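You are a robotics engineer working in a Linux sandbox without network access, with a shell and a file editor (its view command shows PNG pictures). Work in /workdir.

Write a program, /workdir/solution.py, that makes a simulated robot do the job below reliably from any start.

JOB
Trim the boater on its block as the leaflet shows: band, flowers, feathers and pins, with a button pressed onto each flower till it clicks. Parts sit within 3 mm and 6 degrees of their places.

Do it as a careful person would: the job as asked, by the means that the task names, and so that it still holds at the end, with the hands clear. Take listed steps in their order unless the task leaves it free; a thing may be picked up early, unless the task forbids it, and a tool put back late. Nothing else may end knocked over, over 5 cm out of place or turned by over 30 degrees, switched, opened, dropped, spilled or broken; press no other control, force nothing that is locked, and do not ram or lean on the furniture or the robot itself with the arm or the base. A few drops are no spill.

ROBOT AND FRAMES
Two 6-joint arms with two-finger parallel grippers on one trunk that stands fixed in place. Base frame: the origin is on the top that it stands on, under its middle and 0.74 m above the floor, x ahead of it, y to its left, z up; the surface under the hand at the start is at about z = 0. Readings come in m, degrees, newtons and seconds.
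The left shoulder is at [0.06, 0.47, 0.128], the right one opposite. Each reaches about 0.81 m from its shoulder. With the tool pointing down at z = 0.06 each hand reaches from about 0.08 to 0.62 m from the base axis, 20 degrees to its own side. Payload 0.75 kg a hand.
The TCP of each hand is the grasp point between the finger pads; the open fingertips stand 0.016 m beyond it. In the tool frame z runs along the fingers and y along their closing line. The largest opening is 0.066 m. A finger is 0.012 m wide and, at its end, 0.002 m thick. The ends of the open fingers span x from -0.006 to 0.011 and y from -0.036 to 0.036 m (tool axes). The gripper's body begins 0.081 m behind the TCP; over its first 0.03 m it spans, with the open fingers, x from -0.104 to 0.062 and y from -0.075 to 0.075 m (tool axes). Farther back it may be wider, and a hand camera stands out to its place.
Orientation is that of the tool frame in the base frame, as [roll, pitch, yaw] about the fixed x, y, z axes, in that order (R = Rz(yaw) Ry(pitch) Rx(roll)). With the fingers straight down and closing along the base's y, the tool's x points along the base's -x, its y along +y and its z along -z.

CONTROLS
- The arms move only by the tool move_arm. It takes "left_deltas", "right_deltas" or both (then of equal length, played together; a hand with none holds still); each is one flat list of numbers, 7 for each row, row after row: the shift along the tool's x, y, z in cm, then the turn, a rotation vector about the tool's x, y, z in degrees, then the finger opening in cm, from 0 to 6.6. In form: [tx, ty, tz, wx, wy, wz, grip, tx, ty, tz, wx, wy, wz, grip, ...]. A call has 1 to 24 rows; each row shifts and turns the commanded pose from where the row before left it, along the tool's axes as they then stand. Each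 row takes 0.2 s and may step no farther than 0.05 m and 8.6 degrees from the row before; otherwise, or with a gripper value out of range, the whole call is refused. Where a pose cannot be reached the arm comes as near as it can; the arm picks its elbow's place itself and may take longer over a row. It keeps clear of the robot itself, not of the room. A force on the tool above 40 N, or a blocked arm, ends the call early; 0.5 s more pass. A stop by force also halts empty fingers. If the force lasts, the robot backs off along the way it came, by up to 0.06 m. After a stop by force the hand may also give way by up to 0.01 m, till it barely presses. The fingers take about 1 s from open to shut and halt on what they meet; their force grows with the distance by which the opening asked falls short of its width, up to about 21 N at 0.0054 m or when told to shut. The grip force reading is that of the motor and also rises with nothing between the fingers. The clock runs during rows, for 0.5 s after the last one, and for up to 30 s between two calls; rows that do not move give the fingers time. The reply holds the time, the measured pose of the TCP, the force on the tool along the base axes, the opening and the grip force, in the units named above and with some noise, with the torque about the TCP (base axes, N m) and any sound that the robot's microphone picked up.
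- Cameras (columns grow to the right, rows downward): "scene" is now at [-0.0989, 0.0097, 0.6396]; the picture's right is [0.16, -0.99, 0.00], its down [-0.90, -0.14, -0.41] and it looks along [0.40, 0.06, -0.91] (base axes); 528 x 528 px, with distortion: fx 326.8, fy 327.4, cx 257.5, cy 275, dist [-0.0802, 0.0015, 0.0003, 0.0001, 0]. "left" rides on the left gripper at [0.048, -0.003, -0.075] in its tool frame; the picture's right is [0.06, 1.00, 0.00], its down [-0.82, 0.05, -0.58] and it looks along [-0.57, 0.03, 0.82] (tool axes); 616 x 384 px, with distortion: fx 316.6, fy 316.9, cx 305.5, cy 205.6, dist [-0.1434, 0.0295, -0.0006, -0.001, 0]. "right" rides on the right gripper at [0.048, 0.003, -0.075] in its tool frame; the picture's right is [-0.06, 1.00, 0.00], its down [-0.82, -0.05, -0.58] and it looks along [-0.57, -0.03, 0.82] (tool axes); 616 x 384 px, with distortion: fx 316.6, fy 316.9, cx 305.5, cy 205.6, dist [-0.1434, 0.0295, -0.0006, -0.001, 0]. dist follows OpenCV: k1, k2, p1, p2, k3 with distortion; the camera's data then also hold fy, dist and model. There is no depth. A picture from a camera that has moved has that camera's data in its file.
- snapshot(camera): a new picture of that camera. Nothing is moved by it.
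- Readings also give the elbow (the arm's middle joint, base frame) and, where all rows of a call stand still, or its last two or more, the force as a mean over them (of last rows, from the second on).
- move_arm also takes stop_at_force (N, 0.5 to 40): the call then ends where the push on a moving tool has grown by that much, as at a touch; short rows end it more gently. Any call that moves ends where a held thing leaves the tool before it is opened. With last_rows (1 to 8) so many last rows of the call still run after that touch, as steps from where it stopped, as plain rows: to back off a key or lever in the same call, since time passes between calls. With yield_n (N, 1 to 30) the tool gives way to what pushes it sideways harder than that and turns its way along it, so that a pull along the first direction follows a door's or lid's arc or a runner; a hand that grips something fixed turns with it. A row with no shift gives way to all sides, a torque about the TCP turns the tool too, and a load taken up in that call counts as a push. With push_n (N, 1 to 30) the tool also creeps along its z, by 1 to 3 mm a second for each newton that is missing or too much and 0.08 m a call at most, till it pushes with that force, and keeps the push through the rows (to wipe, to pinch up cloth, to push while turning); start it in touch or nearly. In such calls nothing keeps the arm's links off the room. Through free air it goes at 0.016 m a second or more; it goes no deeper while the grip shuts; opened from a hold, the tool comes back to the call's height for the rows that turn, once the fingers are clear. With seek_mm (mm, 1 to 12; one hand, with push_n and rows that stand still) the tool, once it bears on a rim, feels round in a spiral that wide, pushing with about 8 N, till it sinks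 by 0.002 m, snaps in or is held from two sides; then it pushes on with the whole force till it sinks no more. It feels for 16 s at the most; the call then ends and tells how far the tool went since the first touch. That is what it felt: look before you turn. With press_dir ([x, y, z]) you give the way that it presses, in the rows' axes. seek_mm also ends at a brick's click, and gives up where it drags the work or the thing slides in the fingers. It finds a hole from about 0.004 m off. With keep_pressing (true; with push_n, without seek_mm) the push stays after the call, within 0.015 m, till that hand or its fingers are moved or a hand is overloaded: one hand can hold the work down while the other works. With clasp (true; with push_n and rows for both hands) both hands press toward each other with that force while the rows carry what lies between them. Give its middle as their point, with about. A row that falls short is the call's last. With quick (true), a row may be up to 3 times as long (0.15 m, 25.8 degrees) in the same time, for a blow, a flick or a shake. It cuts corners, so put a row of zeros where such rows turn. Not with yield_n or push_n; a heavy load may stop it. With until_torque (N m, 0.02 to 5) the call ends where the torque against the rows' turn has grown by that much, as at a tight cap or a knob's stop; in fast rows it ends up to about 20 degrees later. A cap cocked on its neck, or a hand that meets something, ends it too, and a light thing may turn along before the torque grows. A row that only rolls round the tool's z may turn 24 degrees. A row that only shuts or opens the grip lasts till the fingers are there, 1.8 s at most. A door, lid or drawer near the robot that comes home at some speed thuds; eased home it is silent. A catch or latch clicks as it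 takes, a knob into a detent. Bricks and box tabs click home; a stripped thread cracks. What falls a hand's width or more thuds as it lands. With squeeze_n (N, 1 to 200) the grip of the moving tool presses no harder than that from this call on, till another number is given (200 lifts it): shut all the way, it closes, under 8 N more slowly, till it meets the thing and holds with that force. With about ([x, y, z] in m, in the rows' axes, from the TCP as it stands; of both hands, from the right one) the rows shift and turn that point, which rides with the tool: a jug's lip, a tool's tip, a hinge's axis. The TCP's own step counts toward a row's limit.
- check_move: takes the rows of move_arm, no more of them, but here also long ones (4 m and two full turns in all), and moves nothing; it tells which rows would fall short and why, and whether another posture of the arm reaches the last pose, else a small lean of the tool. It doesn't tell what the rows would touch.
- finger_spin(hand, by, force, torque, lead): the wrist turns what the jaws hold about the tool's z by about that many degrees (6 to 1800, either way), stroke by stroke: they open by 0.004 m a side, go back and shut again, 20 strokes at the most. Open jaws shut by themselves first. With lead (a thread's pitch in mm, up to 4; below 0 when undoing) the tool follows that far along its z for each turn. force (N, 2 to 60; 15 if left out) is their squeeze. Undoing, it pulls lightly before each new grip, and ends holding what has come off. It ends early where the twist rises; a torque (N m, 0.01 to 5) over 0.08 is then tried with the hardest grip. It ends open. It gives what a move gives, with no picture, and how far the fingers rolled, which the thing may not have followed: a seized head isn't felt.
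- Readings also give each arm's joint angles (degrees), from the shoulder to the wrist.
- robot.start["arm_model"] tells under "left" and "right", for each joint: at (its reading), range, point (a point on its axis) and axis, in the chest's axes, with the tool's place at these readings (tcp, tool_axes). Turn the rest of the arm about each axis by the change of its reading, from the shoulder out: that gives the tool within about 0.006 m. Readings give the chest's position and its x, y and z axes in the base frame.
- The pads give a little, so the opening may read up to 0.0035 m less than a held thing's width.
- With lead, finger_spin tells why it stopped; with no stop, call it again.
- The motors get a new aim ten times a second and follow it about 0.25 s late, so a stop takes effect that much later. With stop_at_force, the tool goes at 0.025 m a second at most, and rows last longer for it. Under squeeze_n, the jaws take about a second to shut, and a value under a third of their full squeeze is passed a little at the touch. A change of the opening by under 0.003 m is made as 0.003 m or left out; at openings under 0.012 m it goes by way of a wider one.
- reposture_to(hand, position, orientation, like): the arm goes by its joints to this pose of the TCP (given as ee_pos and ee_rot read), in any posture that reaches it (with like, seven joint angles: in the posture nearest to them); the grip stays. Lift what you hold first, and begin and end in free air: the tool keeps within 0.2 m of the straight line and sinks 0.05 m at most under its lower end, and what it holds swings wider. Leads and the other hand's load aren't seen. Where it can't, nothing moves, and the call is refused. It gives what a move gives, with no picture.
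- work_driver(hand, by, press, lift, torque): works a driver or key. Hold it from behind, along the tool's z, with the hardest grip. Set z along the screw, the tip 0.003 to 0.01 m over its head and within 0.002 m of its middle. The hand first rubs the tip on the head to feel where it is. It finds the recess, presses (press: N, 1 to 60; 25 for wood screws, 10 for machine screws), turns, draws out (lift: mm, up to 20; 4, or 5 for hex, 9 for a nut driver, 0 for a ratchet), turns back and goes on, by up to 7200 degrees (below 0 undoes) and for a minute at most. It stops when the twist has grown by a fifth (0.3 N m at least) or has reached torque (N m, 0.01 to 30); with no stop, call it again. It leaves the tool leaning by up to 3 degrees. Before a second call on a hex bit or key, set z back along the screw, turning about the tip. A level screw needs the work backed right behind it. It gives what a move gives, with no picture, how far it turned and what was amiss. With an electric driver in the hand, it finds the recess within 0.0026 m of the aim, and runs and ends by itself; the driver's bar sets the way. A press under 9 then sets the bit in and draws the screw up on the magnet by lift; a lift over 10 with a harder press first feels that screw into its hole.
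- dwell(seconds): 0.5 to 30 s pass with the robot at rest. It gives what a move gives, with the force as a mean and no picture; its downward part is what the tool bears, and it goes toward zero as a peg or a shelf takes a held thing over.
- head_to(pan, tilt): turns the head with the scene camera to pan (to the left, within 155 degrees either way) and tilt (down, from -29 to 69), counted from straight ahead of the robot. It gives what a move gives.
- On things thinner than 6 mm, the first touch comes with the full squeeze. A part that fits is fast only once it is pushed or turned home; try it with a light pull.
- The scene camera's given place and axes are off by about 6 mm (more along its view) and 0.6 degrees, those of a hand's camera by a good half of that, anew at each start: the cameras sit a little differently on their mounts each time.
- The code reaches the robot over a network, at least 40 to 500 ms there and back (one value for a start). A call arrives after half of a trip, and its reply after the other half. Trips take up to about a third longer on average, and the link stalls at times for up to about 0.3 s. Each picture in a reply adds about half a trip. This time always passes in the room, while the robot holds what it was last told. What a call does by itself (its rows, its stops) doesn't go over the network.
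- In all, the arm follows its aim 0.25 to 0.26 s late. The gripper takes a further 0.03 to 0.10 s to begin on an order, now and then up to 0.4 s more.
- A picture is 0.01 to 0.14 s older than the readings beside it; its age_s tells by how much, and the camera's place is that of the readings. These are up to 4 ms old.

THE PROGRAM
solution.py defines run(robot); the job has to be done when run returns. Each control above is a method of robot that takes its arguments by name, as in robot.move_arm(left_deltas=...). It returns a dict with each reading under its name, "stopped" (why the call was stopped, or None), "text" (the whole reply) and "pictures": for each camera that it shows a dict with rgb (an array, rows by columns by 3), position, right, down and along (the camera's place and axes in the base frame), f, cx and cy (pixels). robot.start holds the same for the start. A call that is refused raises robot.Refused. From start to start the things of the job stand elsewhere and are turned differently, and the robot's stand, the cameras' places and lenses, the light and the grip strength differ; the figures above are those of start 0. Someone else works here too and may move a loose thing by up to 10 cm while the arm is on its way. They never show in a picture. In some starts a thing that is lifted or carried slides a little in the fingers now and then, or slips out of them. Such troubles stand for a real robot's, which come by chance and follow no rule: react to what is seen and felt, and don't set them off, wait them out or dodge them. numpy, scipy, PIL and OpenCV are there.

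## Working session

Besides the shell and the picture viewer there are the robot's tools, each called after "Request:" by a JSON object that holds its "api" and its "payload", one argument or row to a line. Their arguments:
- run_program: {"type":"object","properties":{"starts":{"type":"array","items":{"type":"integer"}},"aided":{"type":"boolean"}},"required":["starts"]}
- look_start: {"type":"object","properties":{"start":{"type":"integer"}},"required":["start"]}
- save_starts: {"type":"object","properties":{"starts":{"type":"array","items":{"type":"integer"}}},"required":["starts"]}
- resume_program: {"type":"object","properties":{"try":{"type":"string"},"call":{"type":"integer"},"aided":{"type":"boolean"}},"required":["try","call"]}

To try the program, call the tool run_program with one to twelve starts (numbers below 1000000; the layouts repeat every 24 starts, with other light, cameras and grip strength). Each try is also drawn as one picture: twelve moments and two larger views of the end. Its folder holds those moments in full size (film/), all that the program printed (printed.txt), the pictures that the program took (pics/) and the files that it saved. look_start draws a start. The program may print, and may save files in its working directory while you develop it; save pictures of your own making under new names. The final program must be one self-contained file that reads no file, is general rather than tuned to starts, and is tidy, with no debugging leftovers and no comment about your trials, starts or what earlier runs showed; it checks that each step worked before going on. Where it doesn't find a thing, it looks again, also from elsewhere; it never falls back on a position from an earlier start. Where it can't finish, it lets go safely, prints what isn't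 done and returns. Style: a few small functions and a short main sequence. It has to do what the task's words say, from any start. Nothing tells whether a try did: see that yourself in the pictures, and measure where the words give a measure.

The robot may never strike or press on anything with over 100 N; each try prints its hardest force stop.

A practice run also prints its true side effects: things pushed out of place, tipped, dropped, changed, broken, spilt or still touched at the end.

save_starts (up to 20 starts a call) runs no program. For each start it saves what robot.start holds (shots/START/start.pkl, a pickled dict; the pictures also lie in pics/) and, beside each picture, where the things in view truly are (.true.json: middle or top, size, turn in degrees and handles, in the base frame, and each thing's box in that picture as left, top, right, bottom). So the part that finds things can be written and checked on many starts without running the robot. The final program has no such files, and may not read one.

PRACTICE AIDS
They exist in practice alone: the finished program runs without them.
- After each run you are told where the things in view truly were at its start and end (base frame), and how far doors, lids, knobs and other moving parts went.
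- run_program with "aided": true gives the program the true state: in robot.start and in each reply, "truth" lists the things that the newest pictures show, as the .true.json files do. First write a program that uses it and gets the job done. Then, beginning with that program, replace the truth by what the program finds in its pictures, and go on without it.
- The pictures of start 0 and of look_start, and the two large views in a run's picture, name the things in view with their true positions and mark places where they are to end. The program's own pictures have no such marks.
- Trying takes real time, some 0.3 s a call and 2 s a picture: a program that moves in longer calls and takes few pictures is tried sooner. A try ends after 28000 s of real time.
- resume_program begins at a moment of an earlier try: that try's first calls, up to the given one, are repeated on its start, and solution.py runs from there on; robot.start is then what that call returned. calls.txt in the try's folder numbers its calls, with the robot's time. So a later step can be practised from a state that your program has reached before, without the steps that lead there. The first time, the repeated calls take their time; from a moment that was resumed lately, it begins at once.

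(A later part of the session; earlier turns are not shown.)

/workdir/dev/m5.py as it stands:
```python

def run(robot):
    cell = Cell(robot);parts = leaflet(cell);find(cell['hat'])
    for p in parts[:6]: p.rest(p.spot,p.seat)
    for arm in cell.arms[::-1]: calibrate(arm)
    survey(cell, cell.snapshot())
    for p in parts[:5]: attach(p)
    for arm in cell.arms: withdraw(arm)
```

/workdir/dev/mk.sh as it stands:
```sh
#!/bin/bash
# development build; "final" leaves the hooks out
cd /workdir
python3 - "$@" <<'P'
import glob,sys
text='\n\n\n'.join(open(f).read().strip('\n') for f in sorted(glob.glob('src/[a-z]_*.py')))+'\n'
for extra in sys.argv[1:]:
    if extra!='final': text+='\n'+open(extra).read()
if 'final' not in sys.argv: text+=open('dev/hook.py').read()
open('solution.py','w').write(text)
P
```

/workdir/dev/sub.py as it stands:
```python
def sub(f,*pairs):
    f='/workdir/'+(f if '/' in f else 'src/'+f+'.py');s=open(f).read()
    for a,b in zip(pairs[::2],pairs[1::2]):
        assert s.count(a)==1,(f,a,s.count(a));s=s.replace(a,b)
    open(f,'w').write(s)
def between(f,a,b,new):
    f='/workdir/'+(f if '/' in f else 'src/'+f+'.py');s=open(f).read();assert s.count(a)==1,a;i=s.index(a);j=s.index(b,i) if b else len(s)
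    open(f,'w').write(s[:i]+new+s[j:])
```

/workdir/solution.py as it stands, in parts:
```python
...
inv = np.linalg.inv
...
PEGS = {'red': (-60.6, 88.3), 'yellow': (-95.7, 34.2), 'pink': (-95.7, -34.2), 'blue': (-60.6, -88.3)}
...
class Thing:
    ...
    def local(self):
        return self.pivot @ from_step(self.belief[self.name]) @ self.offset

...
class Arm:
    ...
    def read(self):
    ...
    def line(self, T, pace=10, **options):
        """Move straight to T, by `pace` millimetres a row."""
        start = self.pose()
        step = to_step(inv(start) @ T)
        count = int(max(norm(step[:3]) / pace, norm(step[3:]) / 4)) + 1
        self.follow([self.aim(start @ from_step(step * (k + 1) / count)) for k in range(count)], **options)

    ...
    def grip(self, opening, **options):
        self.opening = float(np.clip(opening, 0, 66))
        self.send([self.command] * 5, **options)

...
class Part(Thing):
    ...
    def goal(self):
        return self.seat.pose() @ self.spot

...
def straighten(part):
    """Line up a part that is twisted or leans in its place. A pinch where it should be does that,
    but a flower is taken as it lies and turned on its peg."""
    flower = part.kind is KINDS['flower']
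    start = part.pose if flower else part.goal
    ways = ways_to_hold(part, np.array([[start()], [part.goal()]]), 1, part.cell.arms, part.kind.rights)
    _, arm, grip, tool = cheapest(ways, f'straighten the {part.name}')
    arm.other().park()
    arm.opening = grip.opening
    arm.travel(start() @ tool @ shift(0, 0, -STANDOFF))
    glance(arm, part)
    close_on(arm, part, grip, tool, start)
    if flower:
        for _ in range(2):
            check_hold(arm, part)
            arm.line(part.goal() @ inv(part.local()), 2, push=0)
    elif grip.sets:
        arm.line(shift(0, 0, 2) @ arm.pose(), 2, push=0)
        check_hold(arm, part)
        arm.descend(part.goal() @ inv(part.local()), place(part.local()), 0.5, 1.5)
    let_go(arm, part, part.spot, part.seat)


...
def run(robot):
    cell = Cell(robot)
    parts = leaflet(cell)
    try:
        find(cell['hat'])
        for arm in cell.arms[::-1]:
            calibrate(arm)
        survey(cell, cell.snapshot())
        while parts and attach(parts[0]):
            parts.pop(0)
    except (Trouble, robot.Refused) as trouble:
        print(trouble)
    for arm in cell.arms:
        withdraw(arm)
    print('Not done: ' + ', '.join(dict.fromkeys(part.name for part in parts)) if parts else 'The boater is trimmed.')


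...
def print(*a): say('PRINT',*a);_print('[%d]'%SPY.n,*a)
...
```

Request:
{"api": "resume_program", "payload": {
  "try": "037_start139",
  "call": 421,
  "aided": true
}}

```text
start 139: the program ran to its end; ended at 1668 s after 430 calls; force stops 2, the hardest at 40 N; side effects: none; picture: runs/038_start139/film.png
truly, at the start (base frame, m): navy hat band middle [0.275, 0.395, 0.013], turned -70.0 degrees; green feather middle [0.433, 0.386, 0.07], turned -90.0 degrees; pearl hat pin middle [0.431, 0.286, 0.038], turned -90.0 degrees; purple feather middle [0.433, 0.336, 0.07], turned -90.0 degrees; pearl hat pin middle [0.431, 0.236, 0.038], turned -90.0 degrees; red felt flower middle [0.045, -0.115, 0.006], turned 106.0 degrees; yellow felt flower middle [0.429, -0.132, 0.006], turned -88.0 degrees; pink felt flower middle [0.102, -0.251, 0.006], turned 29.0 degrees; blue felt flower middle [0.282, -0.175, 0.006], turned -7.0 degrees; gilt press button middle [0.193, 0.015, 0.007], turned -53.0 degrees; gilt press button middle [0.39, -0.234, 0.007], turned -68.0 degrees; gilt press button middle [0.336, -0.29, 0.007], turned -115.0 degrees; gilt press button middle [0.433, -0.284, 0.007], turned 1.0 degrees; plain boater middle [0.342, 0.02, 0.055], turned -90.0 degrees; feather holder middle [0.431, 0.311, 0.014], turned -90.0 degrees; leaflet middle [0.576, 0.31, 0.133], turned 90.0 degrees
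truly, at the end (base frame, m): navy hat band middle [0.343, 0.015, 0.038], turned -84.0 degrees; green feather middle [0.433, 0.386, 0.07], turned -90.0 degrees; pearl hat pin middle [0.431, 0.286, 0.038], turned -90.0 degrees; purple feather middle [0.433, 0.336, 0.07], turned -90.0 degrees; pearl hat pin middle [0.431, 0.236, 0.038], turned -90.0 degrees; red felt flower middle [0.278, 0.105, 0.031], turned -94.0 degrees; yellow felt flower middle [0.245, 0.049, 0.031], turned -28.0 degrees; pink felt flower middle [0.248, -0.018, 0.031], turned -27.0 degrees; blue felt flower middle [0.285, -0.071, 0.031], turned 35.0 degrees; gilt press button middle [0.278, 0.106, 0.045], turned 130.0 degrees; gilt press button middle [0.39, -0.234, 0.007], turned -68.0 degrees; gilt press button middle [0.336, -0.29, 0.007], turned -115.0 degrees; gilt press button middle [0.433, -0.284, 0.007], turned 1.0 degrees; long brim piece middle [0.34, -0.47, 0.012], turned 0.0 degrees; short brim piece middle [0.34, -0.55, 0.012], turned 90.0 degrees; short brim piece middle [0.34, -0.39, 0.012], turned 90.0 degrees
[118] the left arm was stopped: stopped in row 7 (left hand): the held thing left the tool; the commanded pose is now the measured one; trying again
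[120] the left arm was stopped: stopped in row 8 (left hand): the held thing left the tool; the commanded pose is now the measured one; trying again
[145] the left arm was stopped: stopped in row 16 (left hand): the held thing left the tool; the commanded pose is now the measured one; trying again
[160] the left arm was stopped: stopped in row 14 (left hand): the held thing left the tool; the commanded pose is now the measured one; trying again
[213] the left arm was stopped: stopped in row 24 (left hand): the held thing left the tool; the commanded pose is now the measured one; trying again
[215] the left arm was stopped: stopped in row 4 (left hand): the held thing left the tool; the commanded pose is now the measured one; trying again
[232] the left arm was stopped: stopped in row 24 (left hand): the held thing left the tool; the commanded pose is now the measured one; trying again
[234] the left arm was stopped: stopped in row 8 (left hand): the held thing left the tool; the commanded pose is now the measured one; trying again
[254] the fingers missed the yellow flower; trying again
[260] there is no way to straighten the yellow flower; trying again
[267] the yellow flower is not where it was; trying again
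[341] the right arm was stopped: stopped in row 16 (right hand): the held thing left the tool; the commanded pose is now the measured one; trying again
[343] the right arm was stopped: stopped in row 6 (right hand): the held thing left the tool; the commanded pose is now the measured one; trying again
[369] the right arm was stopped: stopped in row 12 (right hand): the held thing left the tool; the commanded pose is now the measured one; trying again
[393] the left arm was stopped: stopped in row 15 (left hand): the force on the tool passed its limit at 40 N (the readings are from after the stop); the commanded pose is now the measured one; trying again
[396] the pink flower has slipped; trying again
[430] hat yaw 2 | bba 1,-1,0 y4 t0 | rfl -0,-1,0 y-6 t0 | yfl -0,-2,0 y0 t0 | pfl 0,-0,0 y1 t0
[430] calls 430 pictures 99 time 1668.0 cpu 152 MB 576
```

```bash
cd /workdir && ls runs | tail -3 && cut -c1-250 runs/038_start139/log.txt | head -90
```

```text
037_start140
037_start141
038_start139
[2] survey hath(347,15) holh(437,307) eas0(680,305) eas1(495,-164) eas2(496,-656) banb? redf? yelf? pinf? bluf? redb(340,-295) yelb(394,-237) pinb(437,-288) blub?
[9] calibrated right ['0.96 0.92', '0.98 0.98', '0.98 0.91'] [-0.6  0.3 -0.4 -1.3  0.7 -0.7 -0.5  1.3 -1.9  1.6  4.6  3.2  0.3 -0.2 -0.1]
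[16] calibrated left ['1.00 0.97', '0.97 0.98', '0.94 0.96'] [ 0.5  0.   0.  -0.8  1.6  1.5  8.9 -4.4 -0.  -1.9  0.3 -3.6 -0.6  0.3 -0.2]
[18] survey hath(347,16) holh(437,307) eas0(680,305) eas1(495,-164) eas2(496,-655) yelb(340,-294) pinb(395,-237) blub(437,-288)
[21]    rest 0.98(0.7) 0.93(1.3) 0.97(1.5) 0.60(0.4) 0.94(0.8) 0.88(1.7) band [348.8  16.   24.1] yaw -91.1 tilt 0.5 TRUE [343.  16.  38.] -91.0 0 off [ 0.2  1.1 -1.  -0.4  0.2  0.2]
[21]  inspected band False
[23]    glance l 1.00(0.5) 0.52(0.0) 0.00(0.0) 0.90(0.6) 0.00(0.0) 0.95(0.9) band [348.3  16.2  24.9] yaw -91.1 tilt 0.3 TRUE [343.  16.  38.] -91.0 0
[25]    glance l 1.00(0.2) 0.53(0.0) 0.00(0.0) 0.00(0.0) 0.00(0.0) 0.91(0.2) band [348.3  16.1  25. ] yaw -91.1 tilt 0.3 TRUE [343.  16.  38.] -91.0 0
[31]    descend left -0.5 [-0.6  0.5  0.6 -0.7  0.3  0.2] [1.4, -1.5, -0.9]
[32]  closed 48.0 [-0.4 -0.3  1.1 -0.6 -0.4 -0.1]
[34]    hold l 1.00(0.5) 0.55(1.4) 0.00(0.0) 0.00(0.0) 0.00(0.0) 0.96(0.9) band [347.4  17.1  25.3] yaw -91.0 tilt 0.4 TRUE [342.  17.  38.] -91.0 0 | in hand [-1.   0.2  0.9 -0.7 -0.4  0.2] w48.0
[40]    descend left -0.3 [-0.3  0.2  0.2 -0.   0.1 -0.4] [-1.0, 1.9, 1.0]
[45]    rest 1.00(0.3) 0.56(2.0) 0.42(0.0) 0.00(0.0) 0.00(0.0) 0.96(1.0) band [348.3  16.1  25.1] yaw -91.2 tilt 0.3 TRUE [343.  16.  38.] -91.0 0 off [ 0.5  0.8  0.1 -0.3 -0.1  1.3]
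[45]  let go hat [342.  20.  55.] -91.0 0 band [343.  16.  38.] -91.0 0
[45]  straightened band False
[47]    glance l 1.00(0.2) 0.46(0.0) 0.93(0.8) 0.00(0.0) 0.00(0.0) 0.94(0.2) band [348.4  16.1  25. ] yaw -91.2 tilt 0.3 TRUE [343.  16.  38.] -91.0 0
[49]    glance l 1.00(0.4) 0.45(0.0) 0.00(0.0) 0.00(0.0) 0.00(0.0) 0.94(0.2) band [348.4  16.1  24.9] yaw -91.2 tilt 0.2 TRUE [343.  16.  38.] -91.0 0
[55]    descend left -0.9 [ 0.1  0.4  0.9 -0.2  0.5 -0.3] [-1.9, 2.4, 0.6]
[56]  closed 48.0 [-1.  -0.2  1.4  0.  -0.3 -0.1]
[58]    hold l 1.00(0.1) 0.48(0.0) 0.00(0.0) 0.00(0.0) 0.00(0.0) 0.96(1.3) band [347.2  15.8  25.2] yaw -92.1 tilt 0.3 TRUE [342.  15.  38.] -92.0 0 | in hand [ 0.2  0.   1.5 -0.1 -0.2  0. ] w48.0
[63]    descend left 0.4 [-0.7  0.9 -1.  -0.2  0.5  0.1] [2.6, -4.5, -0.6]
[68]    rest 1.00(0.2) 0.53(0.0) 0.88(1.0) 0.00(0.0) 0.00(0.0) 0.96(0.9) band [348.4  16.5  25.3] yaw -92.4 tilt 0.4 TRUE [343.  16.  38.] -92.0 0 off [ 0.1  0.8  0.3 -0.4 -0.1 -0.6]
[68]  let go hat [343.  20.  55.] -91.0 0 band [343.  16.  38.] -92.0 0
[68]  straightened band True
[70]    rest 1.00(0.8) 0.89(0.6) 0.92(0.1) 0.90(0.2) 0.84(0.7) 0.95(1.3) red flower [288.8 105.9  25.7] yaw 54.8 tilt 0.8 TRUE [284. 110.  31.] -65.0 0 off [-0.6 -0.4  0.8 -0.8  0.1 26.2]
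[70]  inspected red flower False
[72]    glance l 1.00(0.4) 0.91(0.1) 0.96(0.1) 0.97(0.2) 0.83(0.2) 0.90(0.2) red flower [288.6 105.9  25.9] yaw 54.9 tilt 0.9 TRUE [284. 110.  31.] -65.0 0
[74]    glance l 1.00(0.3) 0.93(0.1) 0.82(0.4) 0.00(0.0) 0.80(0.0) 0.88(0.2) red flower [288.4 106.   26. ] yaw 55.0 tilt 0.5 TRUE [284. 110.  31.] -65.0 0
[80]    descend left 0.5 [-0.6 -0.1 -0.2 -0.3 -0.1  0.1] [-1.9, 5.0, -0.8]
[81]  closed 39.8 [-0.8 -0.1 -0.9 -0.5  0.2 -0.6]
[82]    hold l 1.00(0.3) 0.86(0.2) 0.00(0.0) 0.00(0.0) 0.80(0.2) 0.95(0.3) red flower [288.4 106.5  26.1] yaw -5.0 tilt 0.2 TRUE [284. 110.  31.] -65.0 0 | in hand [-0.9 -0.1 -0.9 -0.1  0.6 -0.7] w39.8
[84]    hold l 1.00(0.7) 0.87(0.8) 0.00(0.0) 0.00(0.0) 0.79(0.5) 0.49(0.0) 0.51(0.0) 0.49(4.4) red flower [278.5 102.3  29. ] yaw 25.9 tilt 1.6 TRUE [283. 109.  31.] -49.0 0 | in hand [-0.3  0.7  2.  -1.6  0.6 -2. ] w36.3
[89]    rest 1.00(0.5) 0.92(2.7) 0.00(0.0) 0.00(0.0) 0.87(1.2) 0.94(0.5) red flower [287.1 104.1  25.5] yaw 3.9 tilt 0.3 TRUE [282. 107.  31.] -57.0 0 off [ -0.2  -0.2   0.3   0.2  -0.5 -25.8]
[89]  let go hat [343.  19.  55.] -90.0 0 band [343.  14.  38.] -90.0 0
[89]  straightened red flower False
[91]    glance l 1.00(0.7) 0.86(0.2) 0.00(0.0) 0.00(0.0) 0.96(0.3) 0.93(0.7) red flower [287.2 103.8  25.8] yaw 3.6 tilt 0.4 TRUE [282. 107.  31.] -57.0 0
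[93]    glance l 1.00(0.2) 0.90(0.2) 0.00(0.0) 0.00(0.0) 0.93(0.0) 0.92(0.2) red flower [287.1 103.9  25.8] yaw 3.5 tilt 0.3 TRUE [282. 107.  31.] -57.0 0
[98]    descend left -0.6 [ 0.7 -0.2  0.4  0.4 -0.2 -0.4] [0.2, 0.5, 1.6]
[99]  closed 40.7 [-0.4  0.   0.5  0.3  0.5 -0.3]
[100]    hold l 1.00(0.3) 0.90(0.1) 0.00(0.0) 0.00(0.0) 0.91(0.1) 0.85(3.0) red flower [286.7 104.5  26.6] yaw -55.9 tilt 0.6 TRUE [282. 108.  31.] -56.0 0 | in hand [-1.4 -0.1  1.1 -0.3  1.2  0.2] w40.7
[102]    hold l 0.97(0.6) 0.79(2.4) 0.00(0.0) 0.00(0.0) 0.56(0.7) 0.39(0.0) 0.49(0.0) 0.39(0.0) red flower [268.2  94.7  25.9] yaw 25.4 tilt 0.7 TRUE [279. 106.  31.] 49.0 0 | in hand [-1.4 -0.1  1.1 -0.3  1.2  0.2] w31.6
[107]    rest 1.00(0.1) 0.93(1.0) 0.00(0.0) 0.00(0.0) 0.89(0.5) 0.92(0.9) red flower [285.8 103.9  25.7] yaw 45.6 tilt 0.4 TRUE [280. 107.  31.] 47.0 0 off [-0.2  0.4  0.6 -0.5 -0.5 15. ]
[107]  let go hat [343.  19.  55.] -89.0 0 band [343.  15.  38.] -88.0 0
[107]  straightened red flower False
[109]    glance l 1.00(0.5) 0.90(0.5) 0.91(0.4) 0.96(0.5) 0.87(0.2) 0.86(0.1) red flower [285.6 103.7  25.9] yaw 45.9 tilt 0.4 TRUE [280. 107.  31.] 47.0 0
[111]    glance l 1.00(0.2) 0.90(0.2) 0.93(0.1) 0.00(0.0) 0.83(0.1) 0.94(0.3) red flower [285.5 103.8  26. ] yaw 46.0 tilt 0.1 TRUE [280. 107.  31.] 47.0 0
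[115]    descend left -0.6 [ 0.5  0.3  0.5  0.3 -0.1 -0.1] [-1.7, 0.4, 2.5]
[116]  closed 39.8 [-0.6  0.   0.7  0.3  0.3 -0.1]
[117]    hold l 1.00(0.4) 0.85(0.4) 0.88(0.3) 0.00(0.0) 0.78(0.1) 0.86(0.8) red flower [285.7 103.8  25.8] yaw -13.5 tilt 0.4 TRUE [281. 109.  31.] 47.0 0 | in hand [-0.4 -0.1  0.5  0.   0.1  0.4] w39.8
[118]   !! move_arm stopped in row 7 (left hand): the held thing left the tool; the commanded pose is now the 
[118] PRINT the left arm was stopped: stopped in row 7 (left hand): the held thing left the tool; the commanded pose is now the measured one; trying again
[120]   !! move_arm stopped in row 8 (left hand): the held thing left the tool; the commanded pose is now the 
[120] PRINT the left arm was stopped: stopped in row 8 (left hand): the held thing left the tool; the commanded pose is now the measured one; trying again
[124]    rest 0.21(0.0) 0.38(0.0) 0.43(0.0) 0.38(0.0) 0.42(0.0) 0.59(0.0) red flower [286.  103.6  25.2] yaw 30.8 tilt 0.3 TRUE [278. 107.  45.] 78.0 3 off [ 0. -0.  0.  0. -0.  0.]
[126]    rest 0.46(0.0) 0.35(0.0) 0.00(0.0) 0.00(0.0) 0.63(6.7) 0.75(4.7) red flower [290.8 107.9  29. ] yaw 11.3 tilt 0.6 TRUE [278. 107.  45.] 78.0 3 off [  0.    0.7   3.2  -0.7  -0.  -17.3]
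[126]  inspected red flower False
[130]    glance l 0.45(0.0) 0.32(0.0) 0.00(0.0) 0.00(0.0) 0.53(0.0) 0.34(0.0) red flower [290.8 107.9  29. ] yaw 11.3 tilt 0.6 TRUE [278. 107.  45.] 78.0 3
[132]    glance l 0.41(0.0) 0.33(0.0) 0.00(0.0) 0.00(0.0) 0.42(0.0) 0.25(0.0) red flower [290.8 107.9  29. ] yaw 11.3 tilt 0.6 TRUE [278. 107.  45.] 78.0 3
[142]    descend left 0.7 [ 0.2  0.1 -0.7 -1.  -0.3  0.3] [-0.9, 2.5, 11.3]
[143]  closed 28.1 [ 0.4 -0.1 -1.  -0.8  0.2  0.7]
[144]    hold l 1.00(2.9) 0.76(4.4) 0.00(0.0) 0.00(0.0) 0.97(1.6) 0.56(0.0) 0.50(0.0) 0.56(7.6) red flower [285.2 106.6  31.4] yaw -48.1 tilt 4.0 TRUE [281. 110.  30.] 76.0 0 | in hand [-3.2 -1.1  0.  -3.5  2.9  1.3] w28.1
[145]   !! move_arm stopped in row 16 (left hand): the held thing left the tool; the commanded pose is now the
[145] PRINT the left arm was stopped: stopped in row 16 (left hand): the held thing left the tool; the commanded pose is now the measured one; trying again
[149]    rest 0.99(2.0) 0.85(1.6) 0.93(0.5) 0.97(0.1) 0.90(0.5) 0.98(1.1) red flower [286.8 106.1  25.9] yaw 10.9 tilt 0.6 TRUE [282. 110.  31.] -169.0 0 off [  0.5   0.6   0.4  -0.8  -0.2 -19.2]
[149]  inspected red flower False
[151]    glance l 1.00(1.0) 0.94(0.3) 0.00(0.0) 0.00(0.0) 0.93(0.2) 0.92(0.4) red flower [286.9 105.9  25.9] yaw 11.1 tilt 0.7 TRUE [282. 110.  31.] -169.0 0
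[153]    glance l 1.00(0.4) 0.89(0.2) 0.00(0.0) 0.00(0.0) 0.96(0.1) 0.87(0.2) red flower [286.9 106.   26. ] yaw 11.2 tilt 0.7 TRUE [282. 110.  31.] -169.0 0
[157]    descend left 0.7 [ 0.2  0.1 -0.6  0.   0.2 -0.1] [1.6, -1.0, 3.9]
[158]  closed 40.0 [ 1.1  0.   1.   0.1 -0.5  0. ]
[159]    hold l 1.00(0.3) 0.79(0.1) 0.00(0.0) 0.00(0.0) 0.94(0.1) 0.75(0.3) red flower [286.5 105.8  26. ] yaw -48.4 tilt 3.1 TRUE [281. 109.  31.] -168.0 0 | in hand [ 1.   0.   0.8  0.8 -2.8  0.4] w40.0
[160]   !! move_arm stopped in row 14 (left hand): the held thing left the tool; the commanded pose is now the
[160] PRINT the left arm was stopped: stopped in row 14 (left hand): the held thing left the tool; the commanded pose is now the measured one; trying again
[164]    rest 1.00(0.6) 0.88(2.3) 0.91(0.3) 0.98(0.1) 0.85(0.4) 0.94(1.0) red flower [288.6 106.9  26. ] yaw -16.1 tilt 0.4 TRUE [284. 110.  31.] -16.0 0 off [  0.3   0.5   0.6  -0.4  -0.4 -44.9]
[164]  inspected red flower False
[166]    glance l 1.00(1.0) 0.90(0.3) 0.94(0.2) 0.84(0.1) 0.85(0.3) 0.91(0.3) red flower [289.3 107.   25.7] yaw -16.3 tilt 0.2 TRUE [284. 110.  31.] -16.0 0
[168]    glance l 1.00(0.2) 0.94(0.4) 0.97(0.1) 0.76(0.3) 0.97(0.3) 0.86(0.3) red flower [289.2 107.   25.8] yaw -16.3 tilt 0.3 TRUE [284. 110.  31.] -16.0 0
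[175]    descend left -0.8 [ 0.5  0.5  0.5 -0.1  1.6  0.3] [-2.1, 2.3, 1.8]
[176]  closed 40.7 [ 0.8 -0.   1.  -0.2 -1.6  0. ]
[177]    hold l 1.00(0.2) 0.89(0.5) 1.00(0.2) 0.00(0.0) 0.85(0.4) 0.91(0.6) red flower [289.4 107.4  25.8] yaw -75.6 tilt 0.6 TRUE [285. 111.  31.] -15.0 0 | in hand [ 0.5 -0.1  0.9 -0.4 -1.6  0.6] w40.7
[180]    hold l 1.00(0.7) 0.63(2.4) 0.00(0.0) 0.00(0.0) 0.84(0.5) 0.49(0.0) 0.53(0.0) 0.49(1.5) red flower [281.1 103.   26.3] yaw 27.4 tilt 0.9 TRUE [281. 108.  31.] 61.0 0 | in hand [ 1.3  0.3  2.2  0.1 -1.3  1.2] w35.8
[185]    rest 1.00(0.3) 0.97(2.3) 0.00(0.0) 0.00(0.0) 0.85(1.0) 0.94(0.5) red flower [286.5 104.9  25.4] yaw 54.2 tilt 0.2 TRUE [281. 108.  31.] 55.0 0 off [-0.2  0.2  0.3 -0.3 -0.4 24.1]
[185]  let go hat [343.  19.  55.] -90.0 0 band [343.  14.  38.] -89.0 0
[185]  straightened red flower False
[187]    glance l 1.00(0.8) 0.88(0.4) 0.88(0.4) 0.96(0.1) 0.80(0.5) 0.91(0.2) red flower [286.5 104.6  25.7] yaw 54.3 tilt 0.4 TRUE [281. 108.  31.] 55.0 0
[189]    glance l 1.00(0.3) 0.90(0.3) 0.78(0.5) 0.00(0.0) 0.76(0.2) 0.81(0.3) red flower [286.3 104.6  25.9] yaw 54.5 tilt 0.2 TRUE [281. 108.  31.] 55.0 0
[193]    descend left -0.4 [-0.3 -0.3  0.6  0.  -0.1  0.2] [0.9, -2.2, 2.6]
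[194]  closed 40.5 [-1.5 -0.   0.7 -0.1  0.1 -0. ]
[195]    hold l 1.00(0.5) 0.86(0.3) 0.00(0.0) 0.00(0.0) 0.79(0.1) 0.93(0.2) red flower [286.4 104.6  26. ] yaw -5.2 tilt 0.3 TRUE [281. 108.  31.] 55.0 0 | in hand [-1.6 -0.1  0.7 -0.3  0.2  0.3] w40.5
[197]    hold l 1.00(0.1) 0.80(1.7) 0.00(0.0) 0.00(0.0) 0.88(0.4) 0.53(0.0) 0.51(0.0) 0.53(6.6) red flower [274.3  98.7  30. ] yaw 29.5 tilt 5.8 TRUE [280. 107.  31.] 62.0 0 | in hand [-2.5  0.2  3.9  0.8  5.   1.5] w35.7
[202]    rest 1.00(0.3) 0.88(1.4) 0.00(0.0) 0.00(0.0) 0.87(1.4) 0.96(1.0) red flower [286.8 105.6  25.9] yaw -4.8 tilt 0.2 TRUE [282. 109.  31.] 55.0 0 off [ -0.1   0.5   0.7  -0.1  -0.1 -34.6]
```

```bash
cd /workdir && cat > /tmp/e.py <<'E'
exec(open('dev/sub.py').read())
sub('h_work',"""            arm.line(part.goal() @ inv(part.local()), 2, push=0)
""","""            arm.line(part.goal() @ tool @ inv(part.local() @ grip.tool), 2, push=0)
""")
E
python3 /tmp/e.py; python3 - <<'E'
import numpy as np
E
sed -i 's/    for p in parts\[:5\]: attach(p)/    for p in parts[1:5]: attach(p)/' dev/m5.py; dev/mk.sh dev/m5.py; grep -n "inv(part.local() @ grip.tool)" solution.py
```

```text
1783:            arm.line(part.goal() @ tool @ inv(part.local() @ grip.tool), 2, push=0)
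```

Request:
{"api": "resume_program", "payload": {
  "try": "037_start139",
  "call": 421,
  "aided": true
}}

```text
start 139: the program ran to its end; ended at 898 s after 68 calls; force stops 0; side effects: none; picture: runs/039_start139/film.png
truly, at the start (base frame, m): navy hat band middle [0.275, 0.395, 0.013], turned -70.0 degrees; green feather middle [0.433, 0.386, 0.07], turned -90.0 degrees; pearl hat pin middle [0.431, 0.286, 0.038], turned -90.0 degrees; purple feather middle [0.433, 0.336, 0.07], turned -90.0 degrees; pearl hat pin middle [0.431, 0.236, 0.038], turned -90.0 degrees; red felt flower middle [0.045, -0.115, 0.006], turned 106.0 degrees; yellow felt flower middle [0.429, -0.132, 0.006], turned -88.0 degrees; pink felt flower middle [0.102, -0.251, 0.006], turned 29.0 degrees; blue felt flower middle [0.282, -0.175, 0.006], turned -7.0 degrees; gilt press button middle [0.193, 0.015, 0.007], turned -53.0 degrees; gilt press button middle [0.39, -0.234, 0.007], turned -68.0 degrees; gilt press button middle [0.336, -0.29, 0.007], turned -115.0 degrees; gilt press button middle [0.433, -0.284, 0.007], turned 1.0 degrees; plain boater middle [0.342, 0.02, 0.055], turned -90.0 degrees; feather holder middle [0.431, 0.311, 0.014], turned -90.0 degrees; leaflet middle [0.576, 0.31, 0.133], turned 90.0 degrees
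truly, at the end (base frame, m): navy hat band middle [0.343, 0.016, 0.038], turned -91.0 degrees; green feather middle [0.433, 0.386, 0.07], turned -90.0 degrees; pearl hat pin middle [0.431, 0.286, 0.038], turned -90.0 degrees; purple feather middle [0.433, 0.336, 0.07], turned -90.0 degrees; pearl hat pin middle [0.431, 0.236, 0.038], turned -90.0 degrees; red felt flower middle [0.284, 0.109, 0.031], turned -92.0 degrees; yellow felt flower middle [0.247, 0.055, 0.031], turned -30.0 degrees; pink felt flower middle [0.246, -0.013, 0.031], turned 91.0 degrees; blue felt flower middle [0.28, -0.068, 0.031], turned 30.0 degrees; gilt press button middle [0.283, 0.11, 0.044], turned 127.0 degrees; gilt press button middle [0.39, -0.234, 0.007], turned -68.0 degrees; gilt press button middle [0.336, -0.29, 0.007], turned -115.0 degrees; gilt press button middle [0.433, -0.284, 0.007], turned 1.0 degrees; long brim piece middle [0.34, -0.47, 0.012], turned 0.0 degrees; short brim piece middle [0.34, -0.55, 0.012], turned 90.0 degrees; short brim piece middle [0.34, -0.39, 0.012], turned 90.0 degrees
[68] hat yaw -1 | rfl 1,-0,0 y-1 t0
[68] calls 68 pictures 23 time 897.8 cpu 30 MB 167
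```

```bash
cd /workdir && for f in runs/0{2[0-9],30,31,32,37}*/log.txt; do awk -v f=$f '/GRIP/{g=$0} /!!.*left the tool|PRINT.*has slipped/{split(f,a,"/"); print a[2], $1, substr(g,index(g,"GRIP"),40), ($0 ~ /slipped/ ? "slipped":"left")}' $f; done 2>/dev/null; ls -d runs/0{2[0-9],30,31,32,37}* | wc -l
```

```text
020_start49 [73] GRIP band left 2 3.3 left
020_start52 [67] GRIP band left 2 1.9 left
020_start57 [168] GRIP band left 2 1.9 left
027_start104 [153] GRIP yellow flower left 0 2.6 left
027_start61 [77] GRIP band left 2 2.9 left
027_start61 [214] GRIP yellow flower right 0 2.3 slipped
028_start61 [222] GRIP blue flower right 0 2.3 left
031_start119 [36] GRIP band left 2 2.0 left
032_start125 [127] GRIP yellow flower right 0 2.3 left
032_start129 [119] GRIP red flower right 0 3.9 left
032_start130 [198] GRIP pink flower right 0 2.4 left
037_start138 [150] GRIP yellow flower right 0 3.3 left
037_start139 [34] GRIP band left 2 7.1 left
74
```

```bash
cd /workdir && sed -i '$d' dev/m4.py && echo "CHANCE=dict(band=.3,flower=.6,button=.2,pin=.25,feather=.25);DO=('band','flower','button','pin','feather')" >> dev/m4.py && cat > /tmp/e.py <<'E'
exec(open('dev/sub.py').read())
sub('h_work',"""    print('Not done: ' + ', '.join(dict.fromkeys(part.name for part in parts)) if parts else 'The boater is trimmed.')""",
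"""    undone = [part.name for part in parts] or ['a button has popped off'] * (cell.clicks < len(PEGS))
    print('Not done: ' + ', '.join(dict.fromkeys(undone)) if undone else 'The boater is trimmed.')""")
E
python3 /tmp/e.py; dev/mk.sh dev/m4.py; python3 -m py_compile solution.py
```

```text
(no output)
```

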